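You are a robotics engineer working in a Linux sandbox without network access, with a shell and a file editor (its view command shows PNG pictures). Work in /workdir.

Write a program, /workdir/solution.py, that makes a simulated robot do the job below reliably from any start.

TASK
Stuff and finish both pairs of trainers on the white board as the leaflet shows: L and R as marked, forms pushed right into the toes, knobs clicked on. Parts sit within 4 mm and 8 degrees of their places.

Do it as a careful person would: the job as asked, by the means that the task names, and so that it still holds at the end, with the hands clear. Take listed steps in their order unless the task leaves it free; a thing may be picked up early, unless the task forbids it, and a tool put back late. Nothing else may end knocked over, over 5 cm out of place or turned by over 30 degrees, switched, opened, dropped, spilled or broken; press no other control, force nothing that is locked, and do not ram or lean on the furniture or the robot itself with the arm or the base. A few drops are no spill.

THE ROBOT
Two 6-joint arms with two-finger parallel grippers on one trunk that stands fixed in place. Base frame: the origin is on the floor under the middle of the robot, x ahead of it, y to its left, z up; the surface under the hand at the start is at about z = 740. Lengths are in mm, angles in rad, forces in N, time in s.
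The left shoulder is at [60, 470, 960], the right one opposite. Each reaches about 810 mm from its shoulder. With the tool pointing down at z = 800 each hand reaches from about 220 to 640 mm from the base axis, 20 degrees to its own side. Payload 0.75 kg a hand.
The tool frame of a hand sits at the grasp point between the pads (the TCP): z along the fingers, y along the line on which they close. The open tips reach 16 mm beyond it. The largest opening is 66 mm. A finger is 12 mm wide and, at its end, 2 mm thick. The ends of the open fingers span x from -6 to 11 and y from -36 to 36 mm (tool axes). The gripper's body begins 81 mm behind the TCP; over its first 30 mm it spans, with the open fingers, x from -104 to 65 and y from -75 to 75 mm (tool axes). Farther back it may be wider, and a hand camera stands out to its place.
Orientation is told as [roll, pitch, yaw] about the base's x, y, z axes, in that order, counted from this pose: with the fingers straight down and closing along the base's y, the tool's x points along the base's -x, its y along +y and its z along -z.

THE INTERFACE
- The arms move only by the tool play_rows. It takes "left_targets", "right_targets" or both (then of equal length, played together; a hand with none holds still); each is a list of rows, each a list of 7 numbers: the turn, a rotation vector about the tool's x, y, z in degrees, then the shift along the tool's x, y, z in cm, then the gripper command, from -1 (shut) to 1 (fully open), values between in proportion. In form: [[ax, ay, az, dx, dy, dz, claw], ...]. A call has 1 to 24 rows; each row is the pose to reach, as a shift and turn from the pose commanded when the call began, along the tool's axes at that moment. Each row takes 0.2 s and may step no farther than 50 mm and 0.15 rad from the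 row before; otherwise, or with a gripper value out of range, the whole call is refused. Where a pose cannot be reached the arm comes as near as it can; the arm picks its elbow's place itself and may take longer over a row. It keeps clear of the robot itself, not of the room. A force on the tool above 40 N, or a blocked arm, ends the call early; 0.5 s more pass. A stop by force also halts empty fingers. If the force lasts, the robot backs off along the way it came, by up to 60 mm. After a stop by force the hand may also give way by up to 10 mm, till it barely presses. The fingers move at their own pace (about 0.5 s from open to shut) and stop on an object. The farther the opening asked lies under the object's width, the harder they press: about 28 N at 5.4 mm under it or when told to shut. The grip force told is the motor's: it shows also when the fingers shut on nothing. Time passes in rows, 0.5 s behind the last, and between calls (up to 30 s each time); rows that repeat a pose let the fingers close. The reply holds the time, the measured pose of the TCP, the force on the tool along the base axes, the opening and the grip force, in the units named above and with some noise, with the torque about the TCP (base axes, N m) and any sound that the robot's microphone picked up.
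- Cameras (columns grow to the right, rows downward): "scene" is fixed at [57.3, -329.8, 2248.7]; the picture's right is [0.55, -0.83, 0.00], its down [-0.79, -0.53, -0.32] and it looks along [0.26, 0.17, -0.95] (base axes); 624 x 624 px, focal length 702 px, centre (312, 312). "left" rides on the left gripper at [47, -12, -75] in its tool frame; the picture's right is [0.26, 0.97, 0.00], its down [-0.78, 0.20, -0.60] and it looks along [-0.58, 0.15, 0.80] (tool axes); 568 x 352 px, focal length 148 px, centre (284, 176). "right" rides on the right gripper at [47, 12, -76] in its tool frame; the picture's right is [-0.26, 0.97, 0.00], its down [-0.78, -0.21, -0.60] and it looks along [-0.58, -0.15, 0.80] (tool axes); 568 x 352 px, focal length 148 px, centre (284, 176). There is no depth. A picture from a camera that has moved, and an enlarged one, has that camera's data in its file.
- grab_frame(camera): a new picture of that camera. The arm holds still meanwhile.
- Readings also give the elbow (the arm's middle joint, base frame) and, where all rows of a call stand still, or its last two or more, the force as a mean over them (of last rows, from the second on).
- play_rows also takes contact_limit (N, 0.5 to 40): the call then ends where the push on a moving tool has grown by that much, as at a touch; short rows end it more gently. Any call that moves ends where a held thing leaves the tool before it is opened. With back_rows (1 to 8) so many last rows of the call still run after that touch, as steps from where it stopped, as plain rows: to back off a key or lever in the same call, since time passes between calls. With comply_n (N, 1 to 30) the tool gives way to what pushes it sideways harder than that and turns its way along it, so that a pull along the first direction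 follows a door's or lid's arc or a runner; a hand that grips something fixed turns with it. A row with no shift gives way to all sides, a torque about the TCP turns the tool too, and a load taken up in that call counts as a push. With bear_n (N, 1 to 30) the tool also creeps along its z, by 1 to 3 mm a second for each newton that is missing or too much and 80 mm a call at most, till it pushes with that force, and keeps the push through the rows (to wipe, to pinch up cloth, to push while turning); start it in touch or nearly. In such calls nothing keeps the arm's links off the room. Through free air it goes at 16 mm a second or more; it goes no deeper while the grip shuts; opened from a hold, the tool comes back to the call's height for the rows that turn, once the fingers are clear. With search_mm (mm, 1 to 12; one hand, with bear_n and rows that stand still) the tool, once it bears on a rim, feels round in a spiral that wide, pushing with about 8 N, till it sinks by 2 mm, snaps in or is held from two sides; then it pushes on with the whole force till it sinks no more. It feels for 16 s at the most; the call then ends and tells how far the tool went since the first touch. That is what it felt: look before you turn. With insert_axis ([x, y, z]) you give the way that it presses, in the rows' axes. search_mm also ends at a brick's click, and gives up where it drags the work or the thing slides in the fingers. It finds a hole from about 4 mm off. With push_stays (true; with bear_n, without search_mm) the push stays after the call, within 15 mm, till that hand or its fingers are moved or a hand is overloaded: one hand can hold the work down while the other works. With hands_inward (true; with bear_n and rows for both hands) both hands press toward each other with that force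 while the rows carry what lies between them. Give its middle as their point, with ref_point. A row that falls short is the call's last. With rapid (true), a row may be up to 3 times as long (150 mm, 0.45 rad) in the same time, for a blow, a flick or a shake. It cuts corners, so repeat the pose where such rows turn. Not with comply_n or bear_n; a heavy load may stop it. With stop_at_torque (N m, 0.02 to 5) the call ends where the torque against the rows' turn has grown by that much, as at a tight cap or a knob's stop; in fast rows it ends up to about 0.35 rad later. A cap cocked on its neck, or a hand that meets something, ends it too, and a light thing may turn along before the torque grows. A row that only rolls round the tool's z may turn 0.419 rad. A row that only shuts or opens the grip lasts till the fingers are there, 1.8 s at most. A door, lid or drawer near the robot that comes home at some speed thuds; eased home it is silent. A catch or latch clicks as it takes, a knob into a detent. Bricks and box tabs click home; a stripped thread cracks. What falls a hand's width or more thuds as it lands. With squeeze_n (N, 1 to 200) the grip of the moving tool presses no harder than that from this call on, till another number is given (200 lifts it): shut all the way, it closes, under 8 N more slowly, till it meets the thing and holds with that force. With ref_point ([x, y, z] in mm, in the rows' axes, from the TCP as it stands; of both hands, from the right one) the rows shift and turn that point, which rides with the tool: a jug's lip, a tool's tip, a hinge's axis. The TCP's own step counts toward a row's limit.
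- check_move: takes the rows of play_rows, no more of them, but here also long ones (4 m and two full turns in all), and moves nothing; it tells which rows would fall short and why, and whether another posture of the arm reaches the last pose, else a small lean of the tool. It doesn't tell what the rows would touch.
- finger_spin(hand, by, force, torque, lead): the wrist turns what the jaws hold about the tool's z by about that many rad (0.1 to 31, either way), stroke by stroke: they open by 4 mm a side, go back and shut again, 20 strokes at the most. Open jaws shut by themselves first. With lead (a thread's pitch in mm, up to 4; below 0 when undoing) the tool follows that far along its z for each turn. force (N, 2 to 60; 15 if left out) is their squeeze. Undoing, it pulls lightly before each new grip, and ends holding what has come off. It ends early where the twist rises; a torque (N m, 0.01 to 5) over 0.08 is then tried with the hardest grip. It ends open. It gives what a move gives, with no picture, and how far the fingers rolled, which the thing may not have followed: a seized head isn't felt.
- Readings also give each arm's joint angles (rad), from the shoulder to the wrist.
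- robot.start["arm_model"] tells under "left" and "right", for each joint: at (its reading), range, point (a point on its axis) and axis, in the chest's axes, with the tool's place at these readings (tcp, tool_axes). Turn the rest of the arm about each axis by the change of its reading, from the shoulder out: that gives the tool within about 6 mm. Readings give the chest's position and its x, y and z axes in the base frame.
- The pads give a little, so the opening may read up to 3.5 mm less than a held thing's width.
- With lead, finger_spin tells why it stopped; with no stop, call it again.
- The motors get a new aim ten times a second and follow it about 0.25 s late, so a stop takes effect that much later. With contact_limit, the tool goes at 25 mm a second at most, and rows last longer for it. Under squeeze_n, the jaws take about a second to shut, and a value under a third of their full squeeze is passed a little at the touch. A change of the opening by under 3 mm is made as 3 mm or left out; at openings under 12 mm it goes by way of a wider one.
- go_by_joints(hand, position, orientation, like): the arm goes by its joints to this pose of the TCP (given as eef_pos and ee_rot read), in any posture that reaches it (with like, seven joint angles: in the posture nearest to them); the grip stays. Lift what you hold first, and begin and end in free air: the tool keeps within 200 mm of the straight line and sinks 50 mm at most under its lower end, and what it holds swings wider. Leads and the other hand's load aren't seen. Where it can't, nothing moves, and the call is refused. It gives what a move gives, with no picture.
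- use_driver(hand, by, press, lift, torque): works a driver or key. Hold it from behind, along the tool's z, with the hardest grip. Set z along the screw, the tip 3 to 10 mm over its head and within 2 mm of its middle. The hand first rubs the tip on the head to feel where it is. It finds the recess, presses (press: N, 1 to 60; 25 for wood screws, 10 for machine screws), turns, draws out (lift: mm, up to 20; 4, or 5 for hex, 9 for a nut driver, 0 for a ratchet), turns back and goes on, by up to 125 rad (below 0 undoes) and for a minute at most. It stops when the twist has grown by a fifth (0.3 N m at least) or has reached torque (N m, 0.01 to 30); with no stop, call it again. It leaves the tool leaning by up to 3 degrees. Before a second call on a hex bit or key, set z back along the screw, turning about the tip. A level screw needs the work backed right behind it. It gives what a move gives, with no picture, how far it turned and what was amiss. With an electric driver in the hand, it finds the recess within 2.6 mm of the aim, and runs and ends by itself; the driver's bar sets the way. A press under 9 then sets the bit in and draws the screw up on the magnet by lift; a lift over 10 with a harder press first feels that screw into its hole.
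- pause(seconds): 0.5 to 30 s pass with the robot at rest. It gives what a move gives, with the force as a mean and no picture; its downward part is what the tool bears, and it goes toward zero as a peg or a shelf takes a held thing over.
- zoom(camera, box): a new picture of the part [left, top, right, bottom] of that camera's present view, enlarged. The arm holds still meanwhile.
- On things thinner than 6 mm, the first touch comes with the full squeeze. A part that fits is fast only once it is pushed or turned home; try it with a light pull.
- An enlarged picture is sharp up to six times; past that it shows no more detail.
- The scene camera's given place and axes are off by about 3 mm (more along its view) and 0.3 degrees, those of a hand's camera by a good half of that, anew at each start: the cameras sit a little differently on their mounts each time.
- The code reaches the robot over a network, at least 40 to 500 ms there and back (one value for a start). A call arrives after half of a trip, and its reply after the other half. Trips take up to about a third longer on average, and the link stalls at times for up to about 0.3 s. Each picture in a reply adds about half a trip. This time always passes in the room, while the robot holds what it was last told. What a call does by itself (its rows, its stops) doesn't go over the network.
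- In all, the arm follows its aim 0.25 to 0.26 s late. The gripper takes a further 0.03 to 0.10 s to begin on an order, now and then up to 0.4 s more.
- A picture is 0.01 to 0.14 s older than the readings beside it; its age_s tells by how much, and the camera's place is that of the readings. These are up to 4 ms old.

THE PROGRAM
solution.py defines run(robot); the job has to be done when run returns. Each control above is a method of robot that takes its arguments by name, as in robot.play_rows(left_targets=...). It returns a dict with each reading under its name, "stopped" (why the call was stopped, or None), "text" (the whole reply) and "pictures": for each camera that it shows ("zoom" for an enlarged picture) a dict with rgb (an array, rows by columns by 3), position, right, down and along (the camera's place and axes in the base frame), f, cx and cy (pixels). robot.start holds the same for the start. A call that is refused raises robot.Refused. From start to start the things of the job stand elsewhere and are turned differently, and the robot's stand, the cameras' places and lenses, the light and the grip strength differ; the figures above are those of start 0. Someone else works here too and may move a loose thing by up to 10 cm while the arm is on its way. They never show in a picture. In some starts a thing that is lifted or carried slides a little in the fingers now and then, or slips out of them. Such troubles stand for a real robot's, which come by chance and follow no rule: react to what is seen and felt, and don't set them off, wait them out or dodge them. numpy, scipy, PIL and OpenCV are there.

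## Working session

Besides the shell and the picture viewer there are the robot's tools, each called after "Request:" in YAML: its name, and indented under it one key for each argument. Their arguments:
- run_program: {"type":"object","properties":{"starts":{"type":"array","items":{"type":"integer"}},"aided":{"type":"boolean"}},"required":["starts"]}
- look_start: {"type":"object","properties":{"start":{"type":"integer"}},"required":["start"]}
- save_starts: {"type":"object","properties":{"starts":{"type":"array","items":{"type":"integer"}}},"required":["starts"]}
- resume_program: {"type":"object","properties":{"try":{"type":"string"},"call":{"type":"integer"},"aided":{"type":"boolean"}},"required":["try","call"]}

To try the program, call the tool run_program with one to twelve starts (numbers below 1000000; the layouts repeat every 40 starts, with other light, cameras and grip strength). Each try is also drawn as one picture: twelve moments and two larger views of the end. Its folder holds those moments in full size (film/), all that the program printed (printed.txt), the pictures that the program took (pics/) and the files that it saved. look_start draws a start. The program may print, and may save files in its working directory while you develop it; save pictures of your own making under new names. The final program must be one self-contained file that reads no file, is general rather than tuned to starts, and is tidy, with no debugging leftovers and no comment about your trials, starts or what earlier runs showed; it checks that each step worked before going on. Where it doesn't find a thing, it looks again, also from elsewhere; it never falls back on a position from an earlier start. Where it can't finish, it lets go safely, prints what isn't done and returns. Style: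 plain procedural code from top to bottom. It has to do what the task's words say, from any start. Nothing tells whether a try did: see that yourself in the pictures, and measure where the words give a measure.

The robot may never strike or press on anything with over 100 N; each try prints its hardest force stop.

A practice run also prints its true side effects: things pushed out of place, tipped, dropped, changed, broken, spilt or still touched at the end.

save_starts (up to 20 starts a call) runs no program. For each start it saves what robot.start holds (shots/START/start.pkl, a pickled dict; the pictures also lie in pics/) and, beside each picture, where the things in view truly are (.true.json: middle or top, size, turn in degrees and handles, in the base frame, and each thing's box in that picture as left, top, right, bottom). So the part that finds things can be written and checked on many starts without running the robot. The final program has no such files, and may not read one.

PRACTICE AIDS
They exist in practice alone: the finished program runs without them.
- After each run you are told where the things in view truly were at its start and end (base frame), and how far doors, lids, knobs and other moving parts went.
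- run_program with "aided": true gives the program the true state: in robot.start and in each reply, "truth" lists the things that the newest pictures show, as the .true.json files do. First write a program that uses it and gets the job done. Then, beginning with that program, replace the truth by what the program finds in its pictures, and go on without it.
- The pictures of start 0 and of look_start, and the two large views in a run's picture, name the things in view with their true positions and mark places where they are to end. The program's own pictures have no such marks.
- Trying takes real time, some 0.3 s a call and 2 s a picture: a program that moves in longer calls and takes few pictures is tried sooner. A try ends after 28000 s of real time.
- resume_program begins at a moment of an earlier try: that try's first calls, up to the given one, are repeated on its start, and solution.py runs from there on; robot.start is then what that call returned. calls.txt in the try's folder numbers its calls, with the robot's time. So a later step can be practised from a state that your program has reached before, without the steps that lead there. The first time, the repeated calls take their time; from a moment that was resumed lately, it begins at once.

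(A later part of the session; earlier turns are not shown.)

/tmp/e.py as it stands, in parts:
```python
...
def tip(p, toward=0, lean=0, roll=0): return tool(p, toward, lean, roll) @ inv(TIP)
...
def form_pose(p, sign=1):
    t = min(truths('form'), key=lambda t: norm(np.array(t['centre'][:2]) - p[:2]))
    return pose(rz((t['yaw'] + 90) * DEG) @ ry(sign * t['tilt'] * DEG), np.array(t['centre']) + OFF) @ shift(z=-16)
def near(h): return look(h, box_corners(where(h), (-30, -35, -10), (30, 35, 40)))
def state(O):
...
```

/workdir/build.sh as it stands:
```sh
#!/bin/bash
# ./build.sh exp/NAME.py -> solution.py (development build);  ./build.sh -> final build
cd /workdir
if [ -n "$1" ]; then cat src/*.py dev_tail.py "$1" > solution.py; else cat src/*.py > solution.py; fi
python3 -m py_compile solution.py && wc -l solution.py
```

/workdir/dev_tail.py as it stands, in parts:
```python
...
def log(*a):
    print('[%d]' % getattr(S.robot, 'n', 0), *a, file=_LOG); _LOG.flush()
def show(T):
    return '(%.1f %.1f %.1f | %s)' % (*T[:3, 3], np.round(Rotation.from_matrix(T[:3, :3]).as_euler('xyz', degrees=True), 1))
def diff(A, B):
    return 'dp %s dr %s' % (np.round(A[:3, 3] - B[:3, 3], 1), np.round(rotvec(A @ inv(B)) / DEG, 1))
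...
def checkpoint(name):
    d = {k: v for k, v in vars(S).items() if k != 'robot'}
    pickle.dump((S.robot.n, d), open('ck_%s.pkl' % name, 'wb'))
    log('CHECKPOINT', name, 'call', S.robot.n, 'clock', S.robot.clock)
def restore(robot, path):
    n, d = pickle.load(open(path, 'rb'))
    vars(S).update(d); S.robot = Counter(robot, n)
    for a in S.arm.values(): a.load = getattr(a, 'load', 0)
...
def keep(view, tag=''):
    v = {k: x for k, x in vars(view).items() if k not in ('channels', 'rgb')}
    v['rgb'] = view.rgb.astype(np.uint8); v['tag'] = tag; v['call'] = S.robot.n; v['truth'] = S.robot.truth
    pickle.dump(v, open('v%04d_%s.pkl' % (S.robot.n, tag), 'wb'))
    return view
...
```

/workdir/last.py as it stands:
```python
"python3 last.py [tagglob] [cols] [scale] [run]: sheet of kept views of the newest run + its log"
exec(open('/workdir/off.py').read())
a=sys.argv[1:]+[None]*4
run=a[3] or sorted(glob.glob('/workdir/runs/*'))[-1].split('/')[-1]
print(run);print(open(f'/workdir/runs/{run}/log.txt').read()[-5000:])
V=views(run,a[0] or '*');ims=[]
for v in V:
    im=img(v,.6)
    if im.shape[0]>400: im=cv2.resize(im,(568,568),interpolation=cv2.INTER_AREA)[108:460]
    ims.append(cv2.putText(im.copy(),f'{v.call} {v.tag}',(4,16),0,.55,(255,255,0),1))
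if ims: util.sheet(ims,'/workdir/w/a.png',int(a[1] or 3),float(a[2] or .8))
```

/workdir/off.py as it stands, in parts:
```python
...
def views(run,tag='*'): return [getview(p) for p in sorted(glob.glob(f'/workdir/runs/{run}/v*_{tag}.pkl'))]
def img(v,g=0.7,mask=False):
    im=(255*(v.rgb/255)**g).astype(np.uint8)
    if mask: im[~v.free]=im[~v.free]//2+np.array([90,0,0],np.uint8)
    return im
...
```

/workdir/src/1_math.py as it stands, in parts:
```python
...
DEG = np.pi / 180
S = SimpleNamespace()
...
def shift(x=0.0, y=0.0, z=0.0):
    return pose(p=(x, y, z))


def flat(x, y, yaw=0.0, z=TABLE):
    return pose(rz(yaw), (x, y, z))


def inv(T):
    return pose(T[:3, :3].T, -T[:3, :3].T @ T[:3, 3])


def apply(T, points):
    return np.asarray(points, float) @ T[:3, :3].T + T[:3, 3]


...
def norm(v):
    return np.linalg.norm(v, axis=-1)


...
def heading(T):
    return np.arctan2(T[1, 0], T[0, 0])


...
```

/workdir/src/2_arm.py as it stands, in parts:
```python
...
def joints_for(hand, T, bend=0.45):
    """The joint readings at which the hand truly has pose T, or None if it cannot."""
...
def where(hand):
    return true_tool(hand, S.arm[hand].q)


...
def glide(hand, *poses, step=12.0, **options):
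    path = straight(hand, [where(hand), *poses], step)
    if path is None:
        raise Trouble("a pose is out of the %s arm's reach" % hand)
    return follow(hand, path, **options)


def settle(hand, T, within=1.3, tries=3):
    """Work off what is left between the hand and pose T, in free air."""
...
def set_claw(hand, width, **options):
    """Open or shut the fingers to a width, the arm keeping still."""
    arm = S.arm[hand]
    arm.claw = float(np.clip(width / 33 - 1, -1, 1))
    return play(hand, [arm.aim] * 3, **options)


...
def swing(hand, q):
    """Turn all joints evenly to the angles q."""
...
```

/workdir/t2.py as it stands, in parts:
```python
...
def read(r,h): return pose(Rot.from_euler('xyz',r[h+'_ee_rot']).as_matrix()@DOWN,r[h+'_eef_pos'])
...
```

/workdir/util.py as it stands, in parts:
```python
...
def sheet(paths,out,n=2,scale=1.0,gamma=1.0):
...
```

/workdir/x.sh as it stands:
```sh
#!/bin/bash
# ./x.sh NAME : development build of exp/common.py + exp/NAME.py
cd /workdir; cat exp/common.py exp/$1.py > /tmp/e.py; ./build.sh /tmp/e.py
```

```bash
cd /workdir && sed -n 14,40p exp/e6.py; python3 last.py '*' 3 0.7 012_start0 >/dev/null; python3 - <<'EOF'
exec(open('/workdir/off.py').read())
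V=views('012_start0')[:3]+views('008_start0')[:6]
util.sheet([img(v,.5) for v in V],'/workdir/w/a.png',3,.8)
print([(v.tag,v.call) for v in V])
EOF
```

```text
    h = 'left'; arm = S.arm[h]
    F = flat(350.5, 273.6, -88.2 * DEG)
    B = S.board @ flat(2, 149.5, 0, 8); O = np.array([489, 114, 748.])
    G = F @ tip([-10, 0, 3.5], 0, 35 * DEG)
    arm.claw = 1
    swing(h, joints_for(h, shift(z=110) @ G))
    glide(h, shift(z=35) @ G)
    glide(h, G, step=6); log(diff(where(h), G)); settle(h, G); log(diff(where(h), G))
    set_claw(h, 0); log('width', arm.width)
    held = inv(where(h) @ shift(0, 0, 0)) @ F; held[1, 3] = 0
    glide(h, shift(z=130) @ G)
    keep(look(h), 'lift'); log(tr('form', F[:3, 3]), arm.width)
    def at(x, z, th): return B @ pose(ry(th * DEG), [x, 0, z]) @ shift(-51) @ inv(held)
    swing(h, joints_for(h, at(-38, 130, 50)))
    glide(h, at(-38, 85, 48)); settle(h, at(-38, 85, 48))
    checkpoint('over')
    for s in ((-34, 62, 45), (-28, 48, 42), (-20, 42, 38), (-8, 41, 35), (4, 41, 34), (14, 40, 34), (24, 39, 34)):
        st = glide(h, at(*s), step=4)
        keep(look(h, box_corners(where(h), (-30, -35, -10), (30, 35, 40))), 'in'); log(s, st, diff(where(h), at(*s)), arm.force, arm.width, '\n   ', tr('form', O, O), 'want', apply(pose(ry(s[2]*DEG), [s[0], 0, s[1]]), [-51, 0, 16]), tr('trainer', O, O)[8:32], tr('tongue', O))
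        if st: break
    checkpoint('in')
    set_claw(h, 66)
    glide(h, shift(z=70) @ where(h), step=6)
    keep(look(h), 'out'); log(tr('form', O, O), tr('trainer', O, O), tr('tongue', O))
    checkpoint('out')
[('lift', 73), ('in', 80), ('in', 82), ('all', 37), ('form', 39), ('form', 41), ('form', 43), ('form', 45), ('form', 47)]
```

View /workdir/w/a.png

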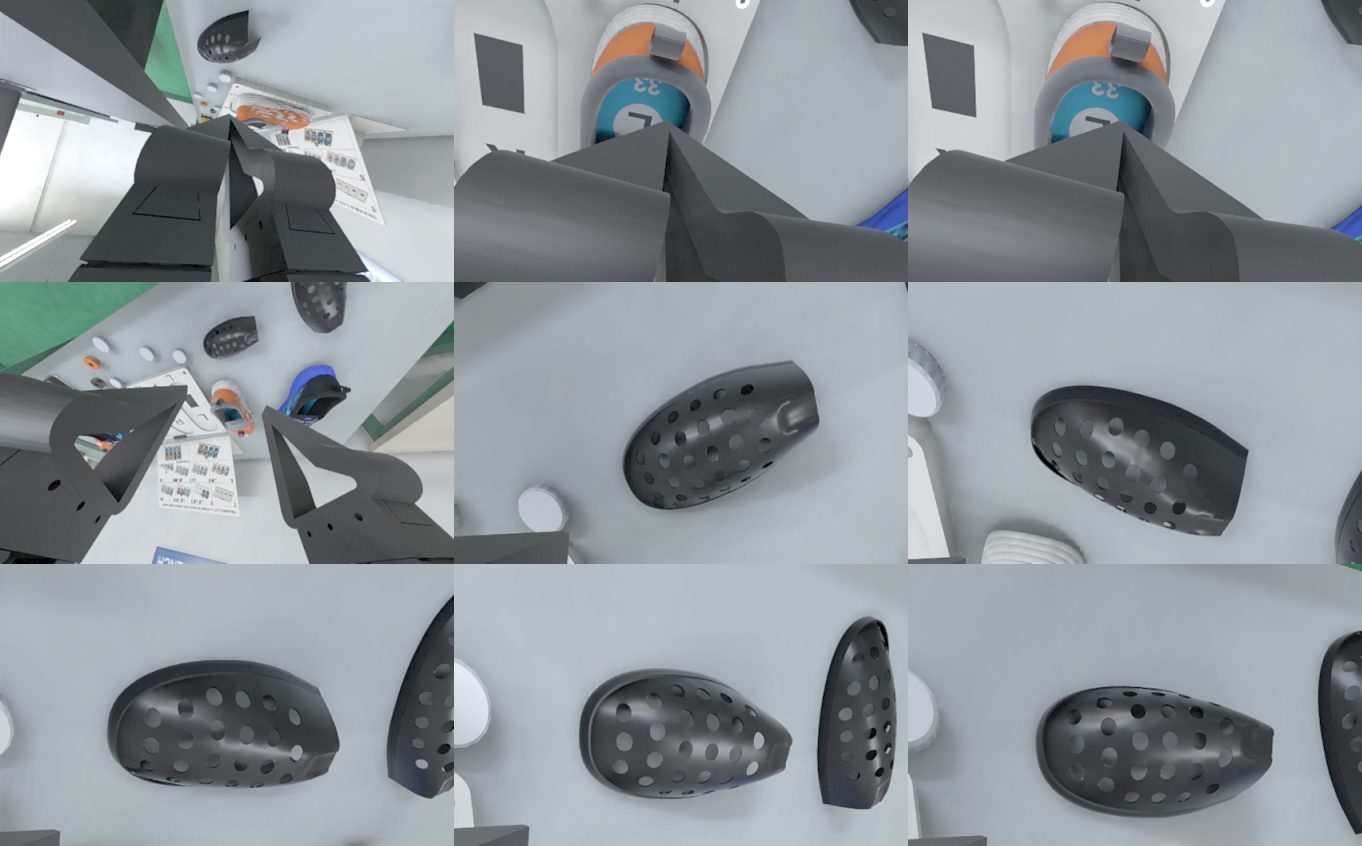

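```bash
cd /workdir && cat > exp/e11.py <<'EOF'
def experiment(robot):
    restore(robot, '/workdir/runs/009_start0/ck_shoe.pkl')
    h = 'left'; arm = S.arm[h]
    F = flat(350.5, 273.6, -88.2 * DEG)
    def now():
        near(h); N = form_pose(F[:3, 3]); return N
    def tp(): return apply(inv(F), apply(where(h), [4, 0, 16]))
    set_claw(h, 0)
    swing(h, joints_for(h, F @ tip([-45, 0, 110], 0, 0, 90 * DEG)))
    for x in (-48, -43, -38, -33, -28, -20, -8):
        glide(h, F @ tip([x, 0, 42], 0, 0, 90 * DEG)); settle(h, F @ tip([x, 0, 42], 0, 0, 90 * DEG))
        glide(h, F @ tip([x, 0, 22], 0, 0, 90 * DEG), step=3)
        N = now(); log('top', x, tp(), show(inv(F) @ N))
        glide(h, F @ tip([x, 0, 42], 0, 0, 90 * DEG)); F = flat(*N[:2, 3], heading(N))
    # drag from the rear slope
    glide(h, F @ tip([-46, 0, 42], 0, 0, 90 * DEG)); glide(h, F @ tip([-46, 0, 25], 0, 0, 90 * DEG), step=3)
    N = now(); log('drag0', tp(), show(inv(F) @ N))
    glide(h, F @ tip([-31, 0, 25], 0, 0, 90 * DEG), step=3)
    N = now(); log('drag1', tp(), show(inv(F) @ N))
    glide(h, F @ tip([-31, 0, 80], 0, 0, 90 * DEG)); F = flat(*N[:2, 3], heading(N))
    swing(h, joints_for(h, F @ tip([-75, 0, 60], 0, 50 * DEG)))
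    glide(h, F @ tip([-75, 0, 10], 0, 50 * DEG))
    for x in (-58, -52, -46, -40, -34):
        glide(h, F @ tip([x, 0, 10], 0, 50 * DEG), step=3)
        N = now(); log('rear', x, tp(), show(inv(F) @ N))
EOF
./x.sh e11
```

```text
729 solution.py
```

Request:
resume_program:
  try: "009_start0"
  call: 64
  aided: true

```text
start 0: the program ran to its end; ended at 167 s after 51 calls; force stops 0; side effects: kids form0 is still touched; kids form1 is still touched; picture: runs/018_start0/film.png
truly, at the start (base frame, mm): small black trainer middle [519.0, -297.0, 787.0], turned -91.0 degrees; small shoe form middle [325.0, 401.0, 756.0], turned 115.0 degrees; small black trainer middle [537.0, 396.0, 787.0], turned -108.0 degrees; small shoe form middle [346.0, 266.0, 756.0], turned -178.0 degrees; small orange trainer middle [518.0, 232.0, 787.0], turned -83.0 degrees; small shoe form middle [343.0, -305.0, 756.0], turned -3.0 degrees; small orange trainer middle [615.0, -448.0, 787.0], turned 75.0 degrees; small shoe form middle [412.0, -503.0, 756.0], turned -51.0 degrees; black size ring middle [330.0, -93.0, 747.0], turned 17.0 degrees; orange size ring middle [291.0, -39.0, 747.0], turned -9.0 degrees; yellow lot card middle [306.0, -212.0, 782.0], turned -7.0 degrees; lacing knob middle [340.0, 165.0, 746.0], turned -17.0 degrees; lacing knob middle [315.0, 103.0, 746.0], turned -178.0 degrees; lacing knob middle [274.0, 27.0, 746.0], turned -160.0 degrees; lacing knob middle [344.0, -41.0, 746.0], turned 88.0 degrees; small orange left trainer tongue middle [520.0, 233.0, 805.0], turned to 0.0 degrees (shut -40.0, open 75.0)
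truly, at the end (base frame, mm): small black trainer middle [519.0, -297.0, 787.0], turned -91.0 degrees; small shoe form middle [329.0, 362.0, 756.0], turned 109.0 degrees; small black trainer middle [537.0, 396.0, 787.0], turned -108.0 degrees; small shoe form middle [357.0, 236.0, 756.0], turned -179.0 degrees; small orange trainer middle [489.0, 114.0, 795.0], turned -89.0 degrees; small shoe form middle [343.0, -305.0, 756.0], turned -3.0 degrees; small orange trainer middle [615.0, -448.0, 787.0], turned 75.0 degrees; small shoe form middle [412.0, -503.0, 756.0], turned -51.0 degrees; black size ring middle [330.0, -93.0, 747.0], turned 17.0 degrees; orange size ring middle [291.0, -39.0, 747.0], turned -9.0 degrees; yellow lot card middle [306.0, -212.0, 782.0], turned -7.0 degrees; lacing knob middle [340.0, 165.0, 746.0], turned -17.0 degrees; lacing knob middle [315.0, 103.0, 746.0], turned -178.0 degrees; lacing knob middle [274.0, 27.0, 746.0], turned -160.0 degrees; lacing knob middle [344.0, -41.0, 746.0], turned 88.0 degrees; small black right trainer tongue middle [539.0, 395.0, 805.0], turned to 0.0 degrees (shut -40.0, open 75.0)
truly, parts that move: small orange left trainer tongue turns from -40 (shut) to 75 (open) degrees: 0 at the start, 0 to 0.2 on the way, 0.2 at the end; small black right trainer tongue turns from -40 (shut) to 75 (open) degrees: 0 at the start, 0 to 0 on the way, 0 at the end
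```

```bash
cd /workdir && python3 last.py '*' 3 0.6
```

```text
018_start0
[70] top -48 [-46.07   4.53  30.92] (1.5 2.7 0.0 | [ 0.   0.  -0.8])
[74] top -43 [-41.48   2.31  31.12] (0.0 0.0 0.0 | [0. 0. 0.])
[78] top -38 [-35.61   3.88  31.32] (1.1 3.0 0.0 | [0. 0. 0.])
[83] top -33 [-30.59   3.91  31.1 ] (1.0 2.0 0.0 | [0. 0. 0.])
[88] top -28 [-25.99   4.55  31.09] (1.0 2.0 0.0 | [0. 0. 0.])
[92] top -20 [-18.27   3.73  30.99] (0.0 0.0 0.0 | [0. 0. 1.])
[96] top -8 [-6.19  2.53 28.23] (0.0 0.0 0.0 | [0. 0. 0.])
[100] drag0 [-43.93   4.3   31.32] (0.0 0.0 0.0 | [0. 0. 0.])
[102] drag1 [-31.37   5.9   31.5 ] (13.1 1.5 0.0 | [0. 0. 0.])
[107] rear -58 [-59.06  -0.07   9.57] (0.0 0.0 0.0 | [0. 0. 0.])
[109] rear -52 [-51.78  -0.23   9.94] (0.0 0.0 0.0 | [0. 0. 0.])
[111] rear -46 [-45.95  -0.21  10.93] (1.0 -0.0 0.0 | [0. 0. 0.])
[113] rear -40 [-40.18   0.5   10.67] (6.0 -0.2 0.0 | [ 0.  0. -1.])
[115] rear -34 [-34.58   0.15   9.93] (12.0 -0.4 0.0 | [ 0.  0. -1.])
```

```bash
cd /workdir
cat > exp/e10.py <<'EOF'
def experiment(robot):
    restore(robot, '/workdir/runs/016_start0/ck_out.pkl')
    h = 'left'; arm = S.arm[h]
    B = S.board @ flat(4, 149, 0, 8); O = np.array([491, 113, 748.])
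    set_claw(h, 0)
    def at(x, z, L): return B @ tip([x, 0, z], 0, L * DEG)
    def tp(): return apply(inv(B), apply(where(h), [4, 0, 16]))
    glide(h, at(-68, 90, 0))
    for s in ((-68, 58, 0), (-68, 47, 0), (-60, 47, 0), (-52, 47, 0), (-66, 58, 0), (-66, 38, 0), (-58, 38, 0), (-50, 38, 0), (-42, 38, 0), (-42, 60, 0)):
        st = glide(h, at(*s), step=3)
        keep(near(h), 'in'); log(s, st, tp(), '\n   ', state(O))
        if st: break
    checkpoint('drag')
EOF
./x.sh e10
```

```text
717 solution.py
```

Request:
resume_program:
  try: "016_start0"
  call: 89
  aided: true

```text
start 0: the program ran to its end; ended at 165 s after 22 calls; force stops 0; side effects: none; picture: runs/019_start0/film.png
truly, at the start (base frame, mm): small black trainer middle [519.0, -297.0, 787.0], turned -91.0 degrees; small shoe form middle [325.0, 401.0, 756.0], turned 115.0 degrees; small black trainer middle [537.0, 396.0, 787.0], turned -108.0 degrees; small shoe form middle [346.0, 266.0, 756.0], turned -178.0 degrees; small orange trainer middle [518.0, 232.0, 787.0], turned -83.0 degrees; small shoe form middle [343.0, -305.0, 756.0], turned -3.0 degrees; small orange trainer middle [615.0, -448.0, 787.0], turned 75.0 degrees; small shoe form middle [412.0, -503.0, 756.0], turned -51.0 degrees; black size ring middle [330.0, -93.0, 747.0], turned 17.0 degrees; orange size ring middle [291.0, -39.0, 747.0], turned -9.0 degrees; yellow lot card middle [306.0, -212.0, 782.0], turned -7.0 degrees; lacing knob middle [340.0, 165.0, 746.0], turned -17.0 degrees; lacing knob middle [315.0, 103.0, 746.0], turned -178.0 degrees; lacing knob middle [274.0, 27.0, 746.0], turned -160.0 degrees; lacing knob middle [344.0, -41.0, 746.0], turned 88.0 degrees;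 small orange left trainer tongue middle [520.0, 233.0, 805.0], turned to 0.0 degrees (shut -40.0, open 75.0)
truly, at the end (base frame, mm): small black trainer middle [519.0, -297.0, 787.0], turned -91.0 degrees; small shoe form middle [325.0, 401.0, 756.0], turned 115.0 degrees; small black trainer middle [537.0, 396.0, 787.0], turned -108.0 degrees; small shoe form middle [469.0, 108.0, 783.0], turned -89.0 degrees; small orange trainer middle [496.0, 110.0, 795.0], turned -88.0 degrees; small shoe form middle [343.0, -305.0, 756.0], turned -3.0 degrees; small orange trainer middle [615.0, -448.0, 787.0], turned 75.0 degrees; small shoe form middle [412.0, -503.0, 756.0], turned -51.0 degrees; black size ring middle [330.0, -93.0, 747.0], turned 17.0 degrees; orange size ring middle [291.0, -39.0, 747.0], turned -9.0 degrees; yellow lot card middle [306.0, -212.0, 782.0], turned -7.0 degrees; lacing knob middle [340.0, 165.0, 746.0], turned -17.0 degrees; lacing knob middle [315.0, 103.0, 746.0], turned -178.0 degrees; lacing knob middle [274.0, 27.0, 746.0], turned -160.0 degrees; lacing knob middle [344.0, -41.0, 746.0], turned 88.0 degrees; small orange left trainer tongue middle [498.0, 111.0, 813.0], turned to 0.3 degrees (shut -40.0, open 75.0)
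truly, parts that move: small orange left trainer tongue turns from -40 (shut) to 75 (open) degrees: 0 at the start, -0.1 to 0.3 on the way, 0.3 at the end
```

```bash
cd /workdir && python3 last.py '*' 3 0.6
```

```text
019_start0
[93] (-68, 58, 0) None [-67.91  -1.15  58.61] 
    form c [-36.   1.  35.] yaw 0 tilt 0  origin (-36,19) z [19. 50.] | shoe [0. 0. 0.] yaw 1 tilt 0 | tongue -0
[95] (-68, 47, 0) None [-67.04  -0.21  50.22] 
    form c [-36.   1.  34.] yaw 0 tilt 0  origin (-36,18) z [19. 50.] | shoe [0. 0. 0.] yaw 1 tilt 0 | tongue -0
[97] (-60, 47, 0) None [-60.65  -1.95  50.57] 
    form c [-35.   1.  35.] yaw 0 tilt 0  origin (-35,19) z [19. 50.] | shoe [0. 0. 0.] yaw 1 tilt 0 | tongue -0
[99] (-52, 47, 0) None [-53.6   -2.26  50.74] 
    form c [-33.   1.  35.] yaw 0 tilt 0  origin (-33,19) z [19. 50.] | shoe [0. 0. 0.] yaw 1 tilt 0 | tongue -0
[101] (-66, 58, 0) None [-65.48  -0.08  57.87] 
    form c [-33.   1.  35.] yaw 0 tilt 0  origin (-33,19) z [19. 50.] | shoe [0. 0. 0.] yaw 1 tilt 0 | tongue -0
[103] (-66, 38, 0) None [-64.82  -1.42  49.72] 
    form c [-32.   0.  34.] yaw 0 tilt 0  origin (-32,18) z [18. 50.] | shoe [0. 0. 0.] yaw 1 tilt 0 | tongue -0
[105] (-58, 38, 0) None [-59.63  -5.22  50.07] 
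    form c [-28.  -4.  34.] yaw 1 tilt 0  origin (-28,18) z [19. 50.] | shoe [ 2. -1.  0.] yaw 1 tilt 0 | tongue 0
[107] (-50, 38, 0) None [-55.51  -7.19  50.01] 
    form c [-24.  -5.  34.] yaw 1 tilt 0  origin (-24,18) z [19. 50.] | shoe [ 4. -3.  0.] yaw 2 tilt 0 | tongue 0
[109] (-42, 38, 0) None [-48.11  -9.13  50.  ] 
    form c [-22.  -6.  34.] yaw 1 tilt 0  origin (-22,18) z [19. 50.] | shoe [ 5. -3.  0.] yaw 2 tilt 0 | tongue 0
[111] (-42, 60, 0) None [-41.39  -0.76  60.04] 
    form c [-22.  -5.  35.] yaw 1 tilt 0  origin (-22,19) z [19. 50.] | shoe [ 5. -3.  0.] yaw 2 tilt 0 | tongue 0
[111] CHECKPOINT drag call 111 clock 164.9
```

```bash
cd /workdir && cat > exp/e12.py <<'EOF'
def experiment(robot):
    restore(robot, '/workdir/runs/009_start0/ck_shoe.pkl')
    h = 'left'; arm = S.arm[h]
    F = flat(350.5, 273.6, -88.2 * DEG)
    B = S.board @ flat(2, 149.5, 0, 8); O = np.array([489, 114, 748.])
    first = True
    for xg, zg, lam, n in ((-42, 4, 20, 4), (-42, 14, 20, 4), (-30, 4, 20, 4), (-30, 14, 20, 4), (-42, 22, 20, 4), (-20, 4, 20, 4), (24, 4, 20, 4), (32, 4, 20, 4)):
        G = F @ tip([xg, 0, zg], 0, lam * DEG)
        arm.claw = 1
        if first: swing(h, joints_for(h, shift(z=110) @ G))
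        first = False
        glide(h, shift(z=45) @ G, G, step=8); settle(h, G); log(xg, zg, lam, diff(where(h), G))
        for sq in (n, 12, 200):
            set_claw(h, 0, squeeze_n=sq); f = S.robot.last[h + '_grip_force']
            near(h); N = form_pose(F[:3, 3]); log('   squeeze %.1f' % sq, arm.width, f, show(inv(F) @ N))
            if norm(N[:3, 3] - F[:3, 3]) > 8: break
        set_claw(h, 66, squeeze_n=200); glide(h, shift(z=45) @ G); near(h)
        N = form_pose(F[:3, 3]); F = flat(*N[:2, 3], heading(N))
        if F[1, 3] < 250:
            G = F @ tip([5, 0, 5], 0, 20 * DEG); glide(h, shift(z=45) @ G, G, step=8); set_claw(h, 0); glide(h, shift(z=10) @ G)
            F2 = flat(350.5, 273.6, -88.2 * DEG); G = F2 @ inv(F) @ G; glide(h, shift(z=10) @ G, G); set_claw(h, 66); glide(h, shift(z=45) @ G); near(h)
            N = form_pose(F2[:3, 3]); F = flat(*N[:2, 3], heading(N))
    set_claw(h, 0)
    glide(h, shift(z=100) @ where(h))
    swing(h, joints_for(h, B @ tip([-50, 0, 130])))
    def tp(): return apply(inv(B), apply(where(h), [4, 0, 16]))
    for x, z in ((-45, 60), (-45, 45), (-45, 30), (-60, 60), (-60, 45), (-35, 60)):
        glide(h, B @ tip([x, 0, 75]), B @ tip([x, 0, z]), step=6)
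        set_claw(h, 66); near(h); log('open', x, z, tp(), arm.width, state(O)); set_claw(h, 0)
EOF
./x.sh e12
```

```text
733 solution.py
```

Request:
resume_program:
  try: "009_start0"
  call: 64
  aided: true

```text
start 0: the program ran to its end; ended at 303 s after 123 calls; force stops 0; side effects: kids orange left tongue is still touched; picture: runs/020_start0/film.png
truly, at the start (base frame, mm): small black trainer middle [519.0, -297.0, 787.0], turned -91.0 degrees; small shoe form middle [325.0, 401.0, 756.0], turned 115.0 degrees; small black trainer middle [537.0, 396.0, 787.0], turned -108.0 degrees; small shoe form middle [346.0, 266.0, 756.0], turned -178.0 degrees; small orange trainer middle [518.0, 232.0, 787.0], turned -83.0 degrees; small shoe form middle [343.0, -305.0, 756.0], turned -3.0 degrees; small orange trainer middle [615.0, -448.0, 787.0], turned 75.0 degrees; small shoe form middle [412.0, -503.0, 756.0], turned -51.0 degrees; black size ring middle [330.0, -93.0, 747.0], turned 17.0 degrees; orange size ring middle [291.0, -39.0, 747.0], turned -9.0 degrees; yellow lot card middle [306.0, -212.0, 782.0], turned -7.0 degrees; lacing knob middle [340.0, 165.0, 746.0], turned -17.0 degrees; lacing knob middle [315.0, 103.0, 746.0], turned -178.0 degrees; lacing knob middle [274.0, 27.0, 746.0], turned -160.0 degrees; lacing knob middle [344.0, -41.0, 746.0], turned 88.0 degrees; small orange left trainer tongue middle [520.0, 233.0, 805.0], turned to 0.0 degrees (shut -40.0, open 75.0)
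truly, at the end (base frame, mm): small black trainer middle [519.0, -297.0, 787.0], turned -91.0 degrees; small shoe form middle [325.0, 401.0, 756.0], turned 115.0 degrees; small black trainer middle [537.0, 396.0, 787.0], turned -108.0 degrees; small shoe form middle [351.0, 263.0, 756.0], turned -176.0 degrees; small orange trainer middle [487.0, 114.0, 795.0], turned -90.0 degrees; small shoe form middle [343.0, -305.0, 756.0], turned -3.0 degrees; small orange trainer middle [615.0, -448.0, 787.0], turned 75.0 degrees; small shoe form middle [412.0, -503.0, 756.0], turned -51.0 degrees; black size ring middle [330.0, -93.0, 747.0], turned 17.0 degrees; orange size ring middle [291.0, -39.0, 747.0], turned -9.0 degrees; yellow lot card middle [306.0, -212.0, 782.0], turned -7.0 degrees; lacing knob middle [338.0, 143.0, 746.0], turned -15.0 degrees; lacing knob middle [315.0, 103.0, 746.0], turned -178.0 degrees; lacing knob middle [274.0, 27.0, 746.0], turned -160.0 degrees; lacing knob middle [344.0, -41.0, 746.0], turned 88.0 degrees; small orange left trainer tongue middle [489.0, 114.0, 812.0], turned to -2.2 degrees (shut -40.0, open 75.0)
truly, parts that move: small orange left trainer tongue turns from -40 (shut) to 75 (open) degrees: 0 at the start, -2.2 to 0.4 on the way, -2.2 at the end; small black right trainer tongue turns from -40 (shut) to 75 (open) degrees: 0 at the start, 0 to 0 on the way, 0 at the end
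```

```bash
cd /workdir && python3 last.py '*' 3 0.6
```

```text
020_start0
[68] -42 4 20 dp [ 0.9 -0.7  0. ] dr [ 0.2 -0.4  0.1]
[70]    squeeze 4.0 0.0 0.1 (16.3 -2.8 0.0 | [ 0.   0.  -1.8])
[75] -42 14 20 dp [ 1.  -0.6  0.5] dr [ 0.  -0.   0.1]
[77]    squeeze 4.0 33.0 3.4 (0.0 1.0 0.0 | [ 0.  0. -1.])
[79]    squeeze 12.0 32.3 10.4 (0.0 2.0 0.0 | [ 0.  0. -1.])
[81]    squeeze 200.0 31.6 26.0 (0.0 2.0 0.0 | [ 0.  0. -1.])
[85] -30 4 20 dp [-1.1  0.6 -0.3] dr [ 0.   0.1 -0.1]
[87]    squeeze 4.0 50.3 3.0 (1.0 0.0 0.0 | [ 0.  0. -0.])
[89]    squeeze 12.0 50.0 10.2 (2.0 0.0 0.0 | [ 0.  0. -0.])
[91]    squeeze 200.0 49.6 26.9 (1.0 0.0 0.0 | [ 0.  0. -0.])
[97] -30 14 20 dp [ 0.5  0.1 -0. ] dr [ 0.  -0.1  0.8]
[99]    squeeze 4.0 38.4 2.8 (1.0 1.0 0.0 | [ 0.  0. -0.])
[101]    squeeze 12.0 37.4 10.2 (1.0 1.0 0.0 | [ 0.  0. -0.])
[103]    squeeze 200.0 34.3 26.9 (3.0 2.1 0.0 | [ 0.  0. -0.])
[109] -42 22 20 dp [-0.3 -0.3 -0. ] dr [ 0.1 -0.1  0.1]
[111]    squeeze 4.0 26.2 3.8 (1.0 0.0 0.0 | [ 0.  0. -0.])
[113]    squeeze 12.0 21.8 9.8 (3.0 1.1 0.0 | [ 0.  0. -0.])
[115]    squeeze 200.0 12.6 24.9 (3.7 3.1 1.0 | [ 0.  1. -0.])
[126] -20 4 20 dp [-0.2  0.2  0.5] dr [0.  0.1 0.2]
[128]    squeeze 4.0 0.0 7.9 (48.1 2.3 0.0 | [ 0.  0. -8.])
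[141] 24 4 20 dp [ 0.9 -0.2  0.9] dr [-0.1 -0.   0.7]
[143]    squeeze 4.0 52.7 3.3 (-0.9 2.0 0.0 | [0. 0. 1.])
[145]    squeeze 12.0 52.4 10.0 (-0.9 2.0 0.0 | [0. 0. 1.])
[147]    squeeze 200.0 51.7 26.7 (0.1 2.0 0.0 | [0. 0. 1.])
[151] 32 4 20 dp [-1.  -0.1 -0.4] dr [0.1 0.  0.1]
[153]    squeeze 4.0 50.7 2.4 (-1.0 0.1 0.0 | [0. 0. 0.])
[155]    squeeze 12.0 50.0 11.2 (0.0 0.0 0.0 | [0. 0. 0.])
[157]    squeeze 200.0 49.6 27.0 (-1.0 0.1 0.0 | [0. 0. 0.])
[166] open -45 60 [-45.13   0.88  59.4 ] 50.3 form c [-138.  149.    8.] yaw -86 tilt 0  origin (-138,-8) z [-8. 24.] | shoe [0. 1. 1.] yaw 1 tilt 1 | tongue 0
[170] open -45 45 [-44.81  -0.47  45.17] 37.7 form c [-138.  149.    8.] yaw -86 tilt 0  origin (-138,-8) z [-8. 24.] | shoe [-1.  0.  0.] yaw 0 tilt 0 | tongue 0
[174] open -45 30 [-45.66  -0.62  30.06] 21.4 form c [-138.  149.    8.] yaw -86 tilt 0  origin (-138,-8) z [-8. 24.] | shoe [-1.  0.  0.] yaw 1 tilt 0 | tongue 0
[178] open -60 60 [-60.94  -0.18  58.98] 40.1 form c [-138.  149.    8.] yaw -86 tilt 0  origin (-138,-8) z [-8. 24.] | shoe [-1.  0.  0.] yaw 1 tilt 0 | tongue 0
[182] open -60 45 [-59.36  -0.13  45.66] 28.2 form c [-138.  149.    8.] yaw -86 tilt 0  origin (-138,-8) z [-8. 24.] | shoe [-2. -1.  0.] yaw 0 tilt 0 | tongue 0
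[186] open -35 60 [-34.93   0.26  59.4 ] 50.0 form c [-138.  149.    8.] yaw -86 tilt 0  origin (-138,-8) z [-8. 24.] | shoe [-2.  0.  0.] yaw 0 tilt 0 | tongue -1
```

```bash
cd /workdir
cat > exp/e12.py <<'EOF'
def experiment(robot):
    restore(robot, '/workdir/runs/009_start0/ck_shoe.pkl')
    h = 'left'; arm = S.arm[h]
    F = F0 = flat(350.5, 273.6, -88.2 * DEG)
    first = True
    def now():
        near(h); return form_pose(F[:3, 3])
    for xg, zg, lam in [(x, 4, l) for l in (20, 40) for x in (-38, -35, -32, -29, -26, -23)] + [(-30, 8, 40), (-33, 8, 40), (-46, 4, 40), (-46, 10, 40), (-42, 14, 20)]:
        G = F @ tip([xg, 0, zg], 0, lam * DEG)
        arm.claw = 1
        if first: swing(h, joints_for(h, shift(z=110) @ G))
        first = False
        glide(h, shift(z=45) @ G, G, step=8); settle(h, G, 0.8)
        p = apply(inv(F), apply(where(h), [4, 0, 16]))
        w0 = 2 * np.interp(xg + 5, [-51, -40, -25, -10, 5, 20], [17.6, 20.9, 25.2, 27.4, 27.5, 25.9]) - max(zg - 7, 0) * 1.2
        set_claw(h, w0 - 8, squeeze_n=200); f = S.robot.last[h + '_grip_force']; w = arm.width
        N = now(); out = ''
        if f > 10:
            glide(h, shift(z=12) @ G); M = now(); out = 'lifted %.1f %s' % (arm.width, show(inv(F) @ M)); glide(h, G)
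        log(xg, zg, lam, p, 'width', w, f, show(inv(F) @ N), out)
        set_claw(h, 66); glide(h, shift(z=45) @ G)
        N = now(); F = flat(*N[:2, 3], heading(N))
        if F[1, 3] < 258:
            G = F @ tip([5, 0, 5], 0, 20 * DEG); glide(h, shift(z=45) @ G, G, step=8); set_claw(h, 0); glide(h, shift(z=10) @ G)
            G = F0 @ inv(F) @ G; glide(h, shift(z=10) @ G, G); set_claw(h, 66); glide(h, shift(z=45) @ G); near(h)
            N = form_pose(F0[:3, 3]); F = flat(*N[:2, 3], heading(N))
EOF
./x.sh e12
```

```text
730 solution.py
```

Request:
resume_program:
  try: "009_start0"
  call: 64
  aided: true

```text
start 0: the program ran to its end; ended at 407 s after 226 calls; force stops 0; side effects: none; picture: runs/021_start0/film.png
truly, at the start (base frame, mm): small black trainer middle [519.0, -297.0, 787.0], turned -91.0 degrees; small shoe form middle [325.0, 401.0, 756.0], turned 115.0 degrees; small black trainer middle [537.0, 396.0, 787.0], turned -108.0 degrees; small shoe form middle [346.0, 266.0, 756.0], turned -178.0 degrees; small orange trainer middle [518.0, 232.0, 787.0], turned -83.0 degrees; small shoe form middle [343.0, -305.0, 756.0], turned -3.0 degrees; small orange trainer middle [615.0, -448.0, 787.0], turned 75.0 degrees; small shoe form middle [412.0, -503.0, 756.0], turned -51.0 degrees; black size ring middle [330.0, -93.0, 747.0], turned 17.0 degrees; orange size ring middle [291.0, -39.0, 747.0], turned -9.0 degrees; yellow lot card middle [306.0, -212.0, 782.0], turned -7.0 degrees; lacing knob middle [340.0, 165.0, 746.0], turned -17.0 degrees; lacing knob middle [315.0, 103.0, 746.0], turned -178.0 degrees; lacing knob middle [274.0, 27.0, 746.0], turned -160.0 degrees; lacing knob middle [344.0,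 -41.0, 746.0], turned 88.0 degrees; small orange left trainer tongue middle [520.0, 233.0, 805.0], turned to 0.0 degrees (shut -40.0, open 75.0)
truly, at the end (base frame, mm): small black trainer middle [519.0, -297.0, 787.0], turned -91.0 degrees; small shoe form middle [325.0, 401.0, 756.0], turned 115.0 degrees; small black trainer middle [537.0, 396.0, 787.0], turned -108.0 degrees; small shoe form middle [351.0, 261.0, 756.0], turned -179.0 degrees; small orange trainer middle [489.0, 114.0, 795.0], turned -89.0 degrees; small shoe form middle [343.0, -305.0, 756.0], turned -3.0 degrees; small orange trainer middle [615.0, -448.0, 787.0], turned 75.0 degrees; small shoe form middle [412.0, -503.0, 756.0], turned -51.0 degrees; black size ring middle [330.0, -93.0, 747.0], turned 17.0 degrees; orange size ring middle [291.0, -39.0, 747.0], turned -9.0 degrees; yellow lot card middle [306.0, -212.0, 782.0], turned -7.0 degrees; lacing knob middle [339.0, 147.0, 746.0], turned -7.0 degrees; lacing knob middle [315.0, 103.0, 746.0], turned -178.0 degrees; lacing knob middle [274.0, 27.0, 746.0], turned -160.0 degrees; lacing knob middle [344.0, -41.0, 746.0], turned 88.0 degrees; small black right trainer tongue middle [539.0, 395.0, 805.0], turned to 0.0 degrees (shut -40.0, open 75.0)
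truly, parts that move: small orange left trainer tongue turns from -40 (shut) to 75 (open) degrees: 0 at the start, 0 to 0.2 on the way, 0.2 at the end; small black right trainer tongue turns from -40 (shut) to 75 (open) degrees: 0 at the start, 0 to 0 on the way, 0 at the end
```

```bash
cd /workdir && python3 last.py '*' 3 0.6
```

```text
021_start0
[70] -38 4 20 [-37.48   0.57   4.26] width 38.1 0.1 (54.0 -14.0 0.0 | [  0.    0.  -11.8]) 
[83] -35 4 20 [-35.3    0.18   4.46] width 39.8 0.0 (22.8 -9.4 0.0 | [  0.   0. -15.]) 
[99] -32 4 20 [-31.32   2.     4.57] width 41.5 0.0 (22.0 0.2 0.0 | [ 0.  0. -5.]) 
[112] -29 4 20 [-28.66   0.4    4.35] width 42.8 0.1 (22.0 2.6 0.0 | [0. 0. 1.]) 
[131] -26 4 20 [-26.42  -0.49   3.5 ] width 50.7 27.9 (0.0 0.0 0.0 | [ 0.  0. -0.]) lifted 50.7 (0.0 -1.0 12.0 | [ 0.  0. -2.])
[143] -23 4 20 [-22.95  -0.16   3.78] width 51.3 27.5 (2.0 -0.9 1.0 | [ 0.  0. -4.]) lifted 51.3 (2.0 -0.9 12.0 | [ 0.  0. -5.])
[150] -38 4 40 [-38.62  -0.08   4.39] width 37.7 0.1 (13.3 6.7 0.0 | [0. 0. 8.]) 
[163] -35 4 40 [-35.27  -0.52   4.35] width 40.8 2.1 (17.1 2.1 0.0 | [0. 0. 1.]) 
[177] -32 4 40 [-31.82  -0.59   4.49] width 41.1 0.0 (18.2 5.4 0.0 | [0. 0. 7.]) 
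[193] -29 4 40 [-28.44  -0.64   4.31] width 43.2 0.5 (14.2 5.5 0.0 | [0. 0. 5.]) 
[209] -26 4 40 [-26.17  -0.27   4.39] width 50.0 27.5 (1.1 1.9 0.0 | [0. 0. 0.]) lifted 50.0 (0.2 3.0 11.0 | [0. 0. 0.])
[216] -23 4 40 [-22.83  -0.41   4.61] width 44.5 1.7 (22.5 -7.6 0.0 | [  0.   0. -12.]) 
[229] -30 8 40 [-30.34  -0.37   7.83] width 41.1 0.0 (16.0 0.4 0.0 | [ 0.  0. -1.]) 
[243] -33 8 40 [-32.84   0.34   8.19] width 39.8 0.0 (15.0 -2.3 0.0 | [ 0.  0. -5.]) 
[257] -46 4 40 [-45.97  -0.24   4.65] width 33.0 0.2 (21.1 1.3 0.0 | [0. 0. 1.]) 
[272] -46 10 40 [-45.79  -0.68   9.62] width 29.9 0.0 (14.0 0.0 0.0 | [ 0.  0. -0.]) 
[287] -42 14 20 [-41.82   0.28  13.89] width 28.9 8.4 (4.0 1.9 0.0 | [0. 0. 0.]) 
```

```bash
cd /workdir
cat > exp/e13.py <<'EOF'
def experiment(robot):
    restore(robot, '/workdir/runs/016_start0/ck_out.pkl')
    h = 'left'; arm = S.arm[h]
    B = S.board @ flat(4, 149, 0, 8); O = np.array([491, 113, 748.])
    def at(x, z, L=0, y=0, roll=0): return B @ tip([x, y, z], 0, L * DEG, roll * DEG)
    def tp(): return apply(inv(B), apply(where(h), [4, 0, 16]))
    set_claw(h, 18)
    glide(h, at(-62, 90))
    for s in ((-62, 56), (-62, 41), (-52, 41), (-42, 41), (-42, 60)):
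        st = glide(h, at(*s), step=3)
        near(h); log(s, st, tp(), arm.width, state(O))
        if st: break
    set_claw(h, 0)
    checkpoint('drag')
    glide(h, at(-50, 110))
    for x, y in ((-91, 0), (-96, 0), (-88, 22), (-75, 32), (-60, 33), (-45, 33), (-30, 33), (-10, 33), (10, 30), (24, 0)):
        glide(h, at(x, 100, 0, y)); glide(h, at(x, 66 - 8 * (x > -50) - 6 * (x > 0), 0, y), step=3)
        near(h); log('rim', x, y, tp(), state(O)[-45:]); glide(h, at(x, 100, 0, y))
    glide(h, at(-60, 100)); glide(h, at(-60, 62))
    for x in (-72, -76, -80, -84, -88):
        glide(h, at(x, 62), step=3); near(h); log('heel', x, tp(), state(O)[-45:])
EOF
./x.sh e13
```

```text
725 solution.py
```

Request:
resume_program:
  try: "016_start0"
  call: 89
  aided: true

```text
start 0: the program ran to its end; ended at 232 s after 66 calls; force stops 0; side effects: kids orange left is still touched; picture: runs/022_start0/film.png
truly, at the start (base frame, mm): small black trainer middle [519.0, -297.0, 787.0], turned -91.0 degrees; small shoe form middle [325.0, 401.0, 756.0], turned 115.0 degrees; small black trainer middle [537.0, 396.0, 787.0], turned -108.0 degrees; small shoe form middle [346.0, 266.0, 756.0], turned -178.0 degrees; small orange trainer middle [518.0, 232.0, 787.0], turned -83.0 degrees; small shoe form middle [343.0, -305.0, 756.0], turned -3.0 degrees; small orange trainer middle [615.0, -448.0, 787.0], turned 75.0 degrees; small shoe form middle [412.0, -503.0, 756.0], turned -51.0 degrees; black size ring middle [330.0, -93.0, 747.0], turned 17.0 degrees; orange size ring middle [291.0, -39.0, 747.0], turned -9.0 degrees; yellow lot card middle [306.0, -212.0, 782.0], turned -7.0 degrees; lacing knob middle [340.0, 165.0, 746.0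], turned -17.0 degrees; lacing knob middle [315.0, 103.0, 746.0], turned -178.0 degrees; lacing knob middle [274.0, 27.0, 746.0], turned -160.0 degrees; lacing knob middle [344.0, -41.0, 746.0], turned 88.0 degrees; small orange left trainer tongue middle [520.0, 233.0, 805.0], turned to 0.0 degrees (shut -40.0, open 75.0)
truly, at the end (base frame, mm): small black trainer middle [519.0, -297.0, 787.0], turned -91.0 degrees; small shoe form middle [325.0, 401.0, 756.0], turned 115.0 degrees; small black trainer middle [537.0, 396.0, 787.0], turned -108.0 degrees; small shoe form middle [458.0, 114.0, 783.0], turned -87.0 degrees; small orange trainer middle [487.0, 116.0, 796.0], turned -87.0 degrees; small shoe form middle [343.0, -305.0, 756.0], turned -3.0 degrees; small orange trainer middle [615.0, -448.0, 787.0], turned 75.0 degrees; small shoe form middle [412.0, -503.0, 756.0], turned -51.0 degrees; black size ring middle [330.0, -93.0, 747.0], turned 17.0 degrees; orange size ring middle [291.0, -39.0, 747.0], turned -9.0 degrees; yellow lot card middle [306.0, -212.0, 782.0], turned -7.0 degrees; lacing knob middle [340.0, 165.0, 746.0], turned -17.0 degrees; lacing knob middle [315.0, 103.0, 746.0], turned -178.0 degrees; lacing knob middle [274.0, 27.0, 746.0], turned -160.0 degrees; lacing knob middle [344.0, -41.0, 746.0], turned 88.0 degrees; small orange left trainer tongue middle [489.0, 117.0, 813.0], turned to 0.2 degrees (shut -40.0, open 75.0)
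truly, parts that move: small orange left trainer tongue turns from -40 (shut) to 75 (open) degrees: 0 at the start, -14.1 to 0.2 on the way, 0.2 at the end
```

```bash
cd /workdir && python3 last.py '*' 3 0.6
```

```text
022_start0
[93] (-62, 56) None [-62.05  -1.05  56.24] 17.7 form c [-36.   1.  35.] yaw 0 tilt 0  origin (-36,19) z [19. 50.] | shoe [0. 0. 0.] yaw 1 tilt 0 | tongue -0
[95] (-62, 41) None [-61.6   -1.92  50.47] 18.4 form c [-36.   1.  34.] yaw 0 tilt 0  origin (-36,18) z [19. 50.] | shoe [0. 0. 0.] yaw 1 tilt 0 | tongue -0
[97] (-52, 41) None [-55.56  -4.94  50.44] 18.4 form c [-35.   0.  34.] yaw 0 tilt 0  origin (-35,18) z [19. 50.] | shoe [0. 0. 0.] yaw 1 tilt 0 | tongue -0
[99] (-42, 41) None [-46.03  -7.07  50.47] 18.0 form c [-29.  -1.  34.] yaw 1 tilt 0  origin (-29,18) z [19. 50.] | shoe [0. 0. 0.] yaw 1 tilt 0 | tongue -0
[101] (-42, 60) None [-40.74  -0.75  61.09] 17.7 form c [-29.  -1.  35.] yaw 1 tilt 0  origin (-29,19) z [19. 50.] | shoe [0. 0. 0.] yaw 1 tilt 0 | tongue -0
[102] CHECKPOINT drag call 102 clock 157.4
[106] rim -91 0 [-90.23  -1.91  80.15] 1.] | shoe [1. 0. 0.] yaw 1 tilt 0 | tongue 0
[110] rim -96 0 [-94.38  -1.98  79.97]  | shoe [-2. -1.  0.] yaw 1 tilt 0 | tongue 0
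[114] rim -88 22 [-86.53  20.63  75.58]  | shoe [-2.  0.  0.] yaw 1 tilt 0 | tongue 0
[118] rim -75 32 [-75.27  32.27  66.71]  | shoe [-2.  0.  0.] yaw 1 tilt 0 | tongue 0
[122] rim -60 33 [-59.23  32.57  66.31]  | shoe [-2.  0.  0.] yaw 1 tilt 0 | tongue 0
[126] rim -45 33 [-45.02  32.55  61.45]  | shoe [-2.  0.  0.] yaw 1 tilt 0 | tongue 0
[130] rim -30 33 [-28.82  33.34  63.21]  | shoe [-2.  0.  0.] yaw 1 tilt 0 | tongue 0
[134] rim -10 33 [-9.48 33.8  61.66]  | shoe [-1. -1.  0.] yaw 1 tilt 0 | tongue 0
[138] rim 10 30 [12.16 29.97 62.38]  | shoe [-1. -1.  0.] yaw 1 tilt 0 | tongue 0
[142] rim 24 0 [25.8  -1.   67.22]  shoe [ 2. -1.  2.] yaw 1 tilt 3 | tongue -14
[147] heel -72 [-71.64  -0.03  61.68] | shoe [ 2. -2.  0.] yaw 1 tilt 0 | tongue -0
[149] heel -76 [-75.92   0.07  62.13] | shoe [ 2. -2.  0.] yaw 1 tilt 0 | tongue -0
[151] heel -80 [-78.2    0.74  61.88] | shoe [ 1. -1.  0.] yaw 1 tilt 0 | tongue -0
[153] heel -84 [-81.88   1.2   62.67]  | shoe [-2.  0.  0.] yaw 2 tilt 0 | tongue 0
[155] heel -88 [-84.82   1.54  62.96]  | shoe [-4.  3.  1.] yaw 3 tilt 1 | tongue 0
```

```bash
cd /workdir
cat > exp/e14.py <<'EOF'
def experiment(robot):
    restore(robot, '/workdir/runs/016_start0/ck_out.pkl')
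    h = 'left'; arm = S.arm[h]
    B = S.board @ flat(4, 149, 0, 8); O = np.array([491, 113, 748.])
    def at(x, z, L=0, y=0, roll=0): return B @ tip([x, y, z], 0, L * DEG, roll * DEG)
    def tp(): return apply(inv(B), apply(where(h), [4, 0, 16]))
    set_claw(h, 0)
    glide(h, at(-68, 90))
    for i in range(6):
        glide(h, at(-68, 58), at(-68, 41), step=4); p = tp(); near(h); log('down', p, state(O))
        if p[2] < 45: break
        glide(h, at(-58, 41, 0, 4), at(-34, 41, 0, 6), step=3); p = tp(); near(h); log('  drag', p, state(O))
        glide(h, at(-38, 60))
    checkpoint('behind')
    for s in ((-60, 38, 5), (-45, 32, 15), (-33, 27, 20), (-28, 30, 20), (-22, 42, 20), (-14, 42, 22), (-8, 42, 24), (-3, 42, 24), (2, 42, 24), (7, 42, 24)):
        st = glide(h, at(*s), step=3)
        keep(near(h), 'in'); log(s, st, tp(), state(O))
        if st or norm(where(h)[:3, 3] - at(*s)[:3, 3]) > 9: break
    glide(h, at(-35, 45, 20), at(-45, 110, 15), step=6)
    keep(near(h), 'out'); log(state(O))
EOF
./x.sh e14
```

```text
724 solution.py
```

Request:
resume_program:
  try: "016_start0"
  call: 89
  aided: true

```text
start 0: the program ran to its end; ended at 183 s after 27 calls; force stops 0; side effects: none; picture: runs/023_start0/film.png
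truly, at the start (base frame, mm): small black trainer middle [519.0, -297.0, 787.0], turned -91.0 degrees; small shoe form middle [325.0, 401.0, 756.0], turned 115.0 degrees; small black trainer middle [537.0, 396.0, 787.0], turned -108.0 degrees; small shoe form middle [346.0, 266.0, 756.0], turned -178.0 degrees; small orange trainer middle [518.0, 232.0, 787.0], turned -83.0 degrees; small shoe form middle [343.0, -305.0, 756.0], turned -3.0 degrees; small orange trainer middle [615.0, -448.0, 787.0], turned 75.0 degrees; small shoe form middle [412.0, -503.0, 756.0], turned -51.0 degrees; black size ring middle [330.0, -93.0, 747.0], turned 17.0 degrees; orange size ring middle [291.0, -39.0, 747.0], turned -9.0 degrees; yellow lot card middle [306.0, -212.0, 782.0], turned -7.0 degrees; lacing knob middle [340.0, 165.0, 746.0], turned -17.0 degrees; lacing knob middle [315.0, 103.0, 746.0], turned -178.0 degrees; lacing knob middle [274.0, 27.0, 746.0], turned -160.0 degrees; lacing knob middle [344.0, -41.0, 746.0], turned 88.0 degrees; small orange left trainer tongue middle [520.0, 233.0, 805.0], turned to 0.0 degrees (shut -40.0, open 75.0)
truly, at the end (base frame, mm): small black trainer middle [519.0, -297.0, 787.0], turned -91.0 degrees; small shoe form middle [325.0, 401.0, 756.0], turned 115.0 degrees; small black trainer middle [537.0, 396.0, 787.0], turned -108.0 degrees; small shoe form middle [512.0, 108.0, 783.0], turned -89.0 degrees; small orange trainer middle [497.0, 111.0, 795.0], turned -88.0 degrees; small shoe form middle [343.0, -305.0, 756.0], turned -3.0 degrees; small orange trainer middle [615.0, -448.0, 787.0], turned 75.0 degrees; small shoe form middle [412.0, -503.0, 756.0], turned -51.0 degrees; black size ring middle [330.0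, -93.0, 747.0], turned 17.0 degrees; orange size ring middle [291.0, -39.0, 747.0], turned -9.0 degrees; yellow lot card middle [306.0, -212.0, 782.0], turned -7.0 degrees; lacing knob middle [340.0, 165.0, 746.0], turned -17.0 degrees; lacing knob middle [315.0, 103.0, 746.0], turned -178.0 degrees; lacing knob middle [274.0, 27.0, 746.0], turned -160.0 degrees; lacing knob middle [344.0, -41.0, 746.0], turned 88.0 degrees; small orange left trainer tongue middle [499.0, 111.0, 813.0], turned to 0.6 degrees (shut -40.0, open 75.0)
truly, parts that move: small orange left trainer tongue turns from -40 (shut) to 75 (open) degrees: 0 at the start, -0.1 to 0.6 on the way, 0.6 at the end
```

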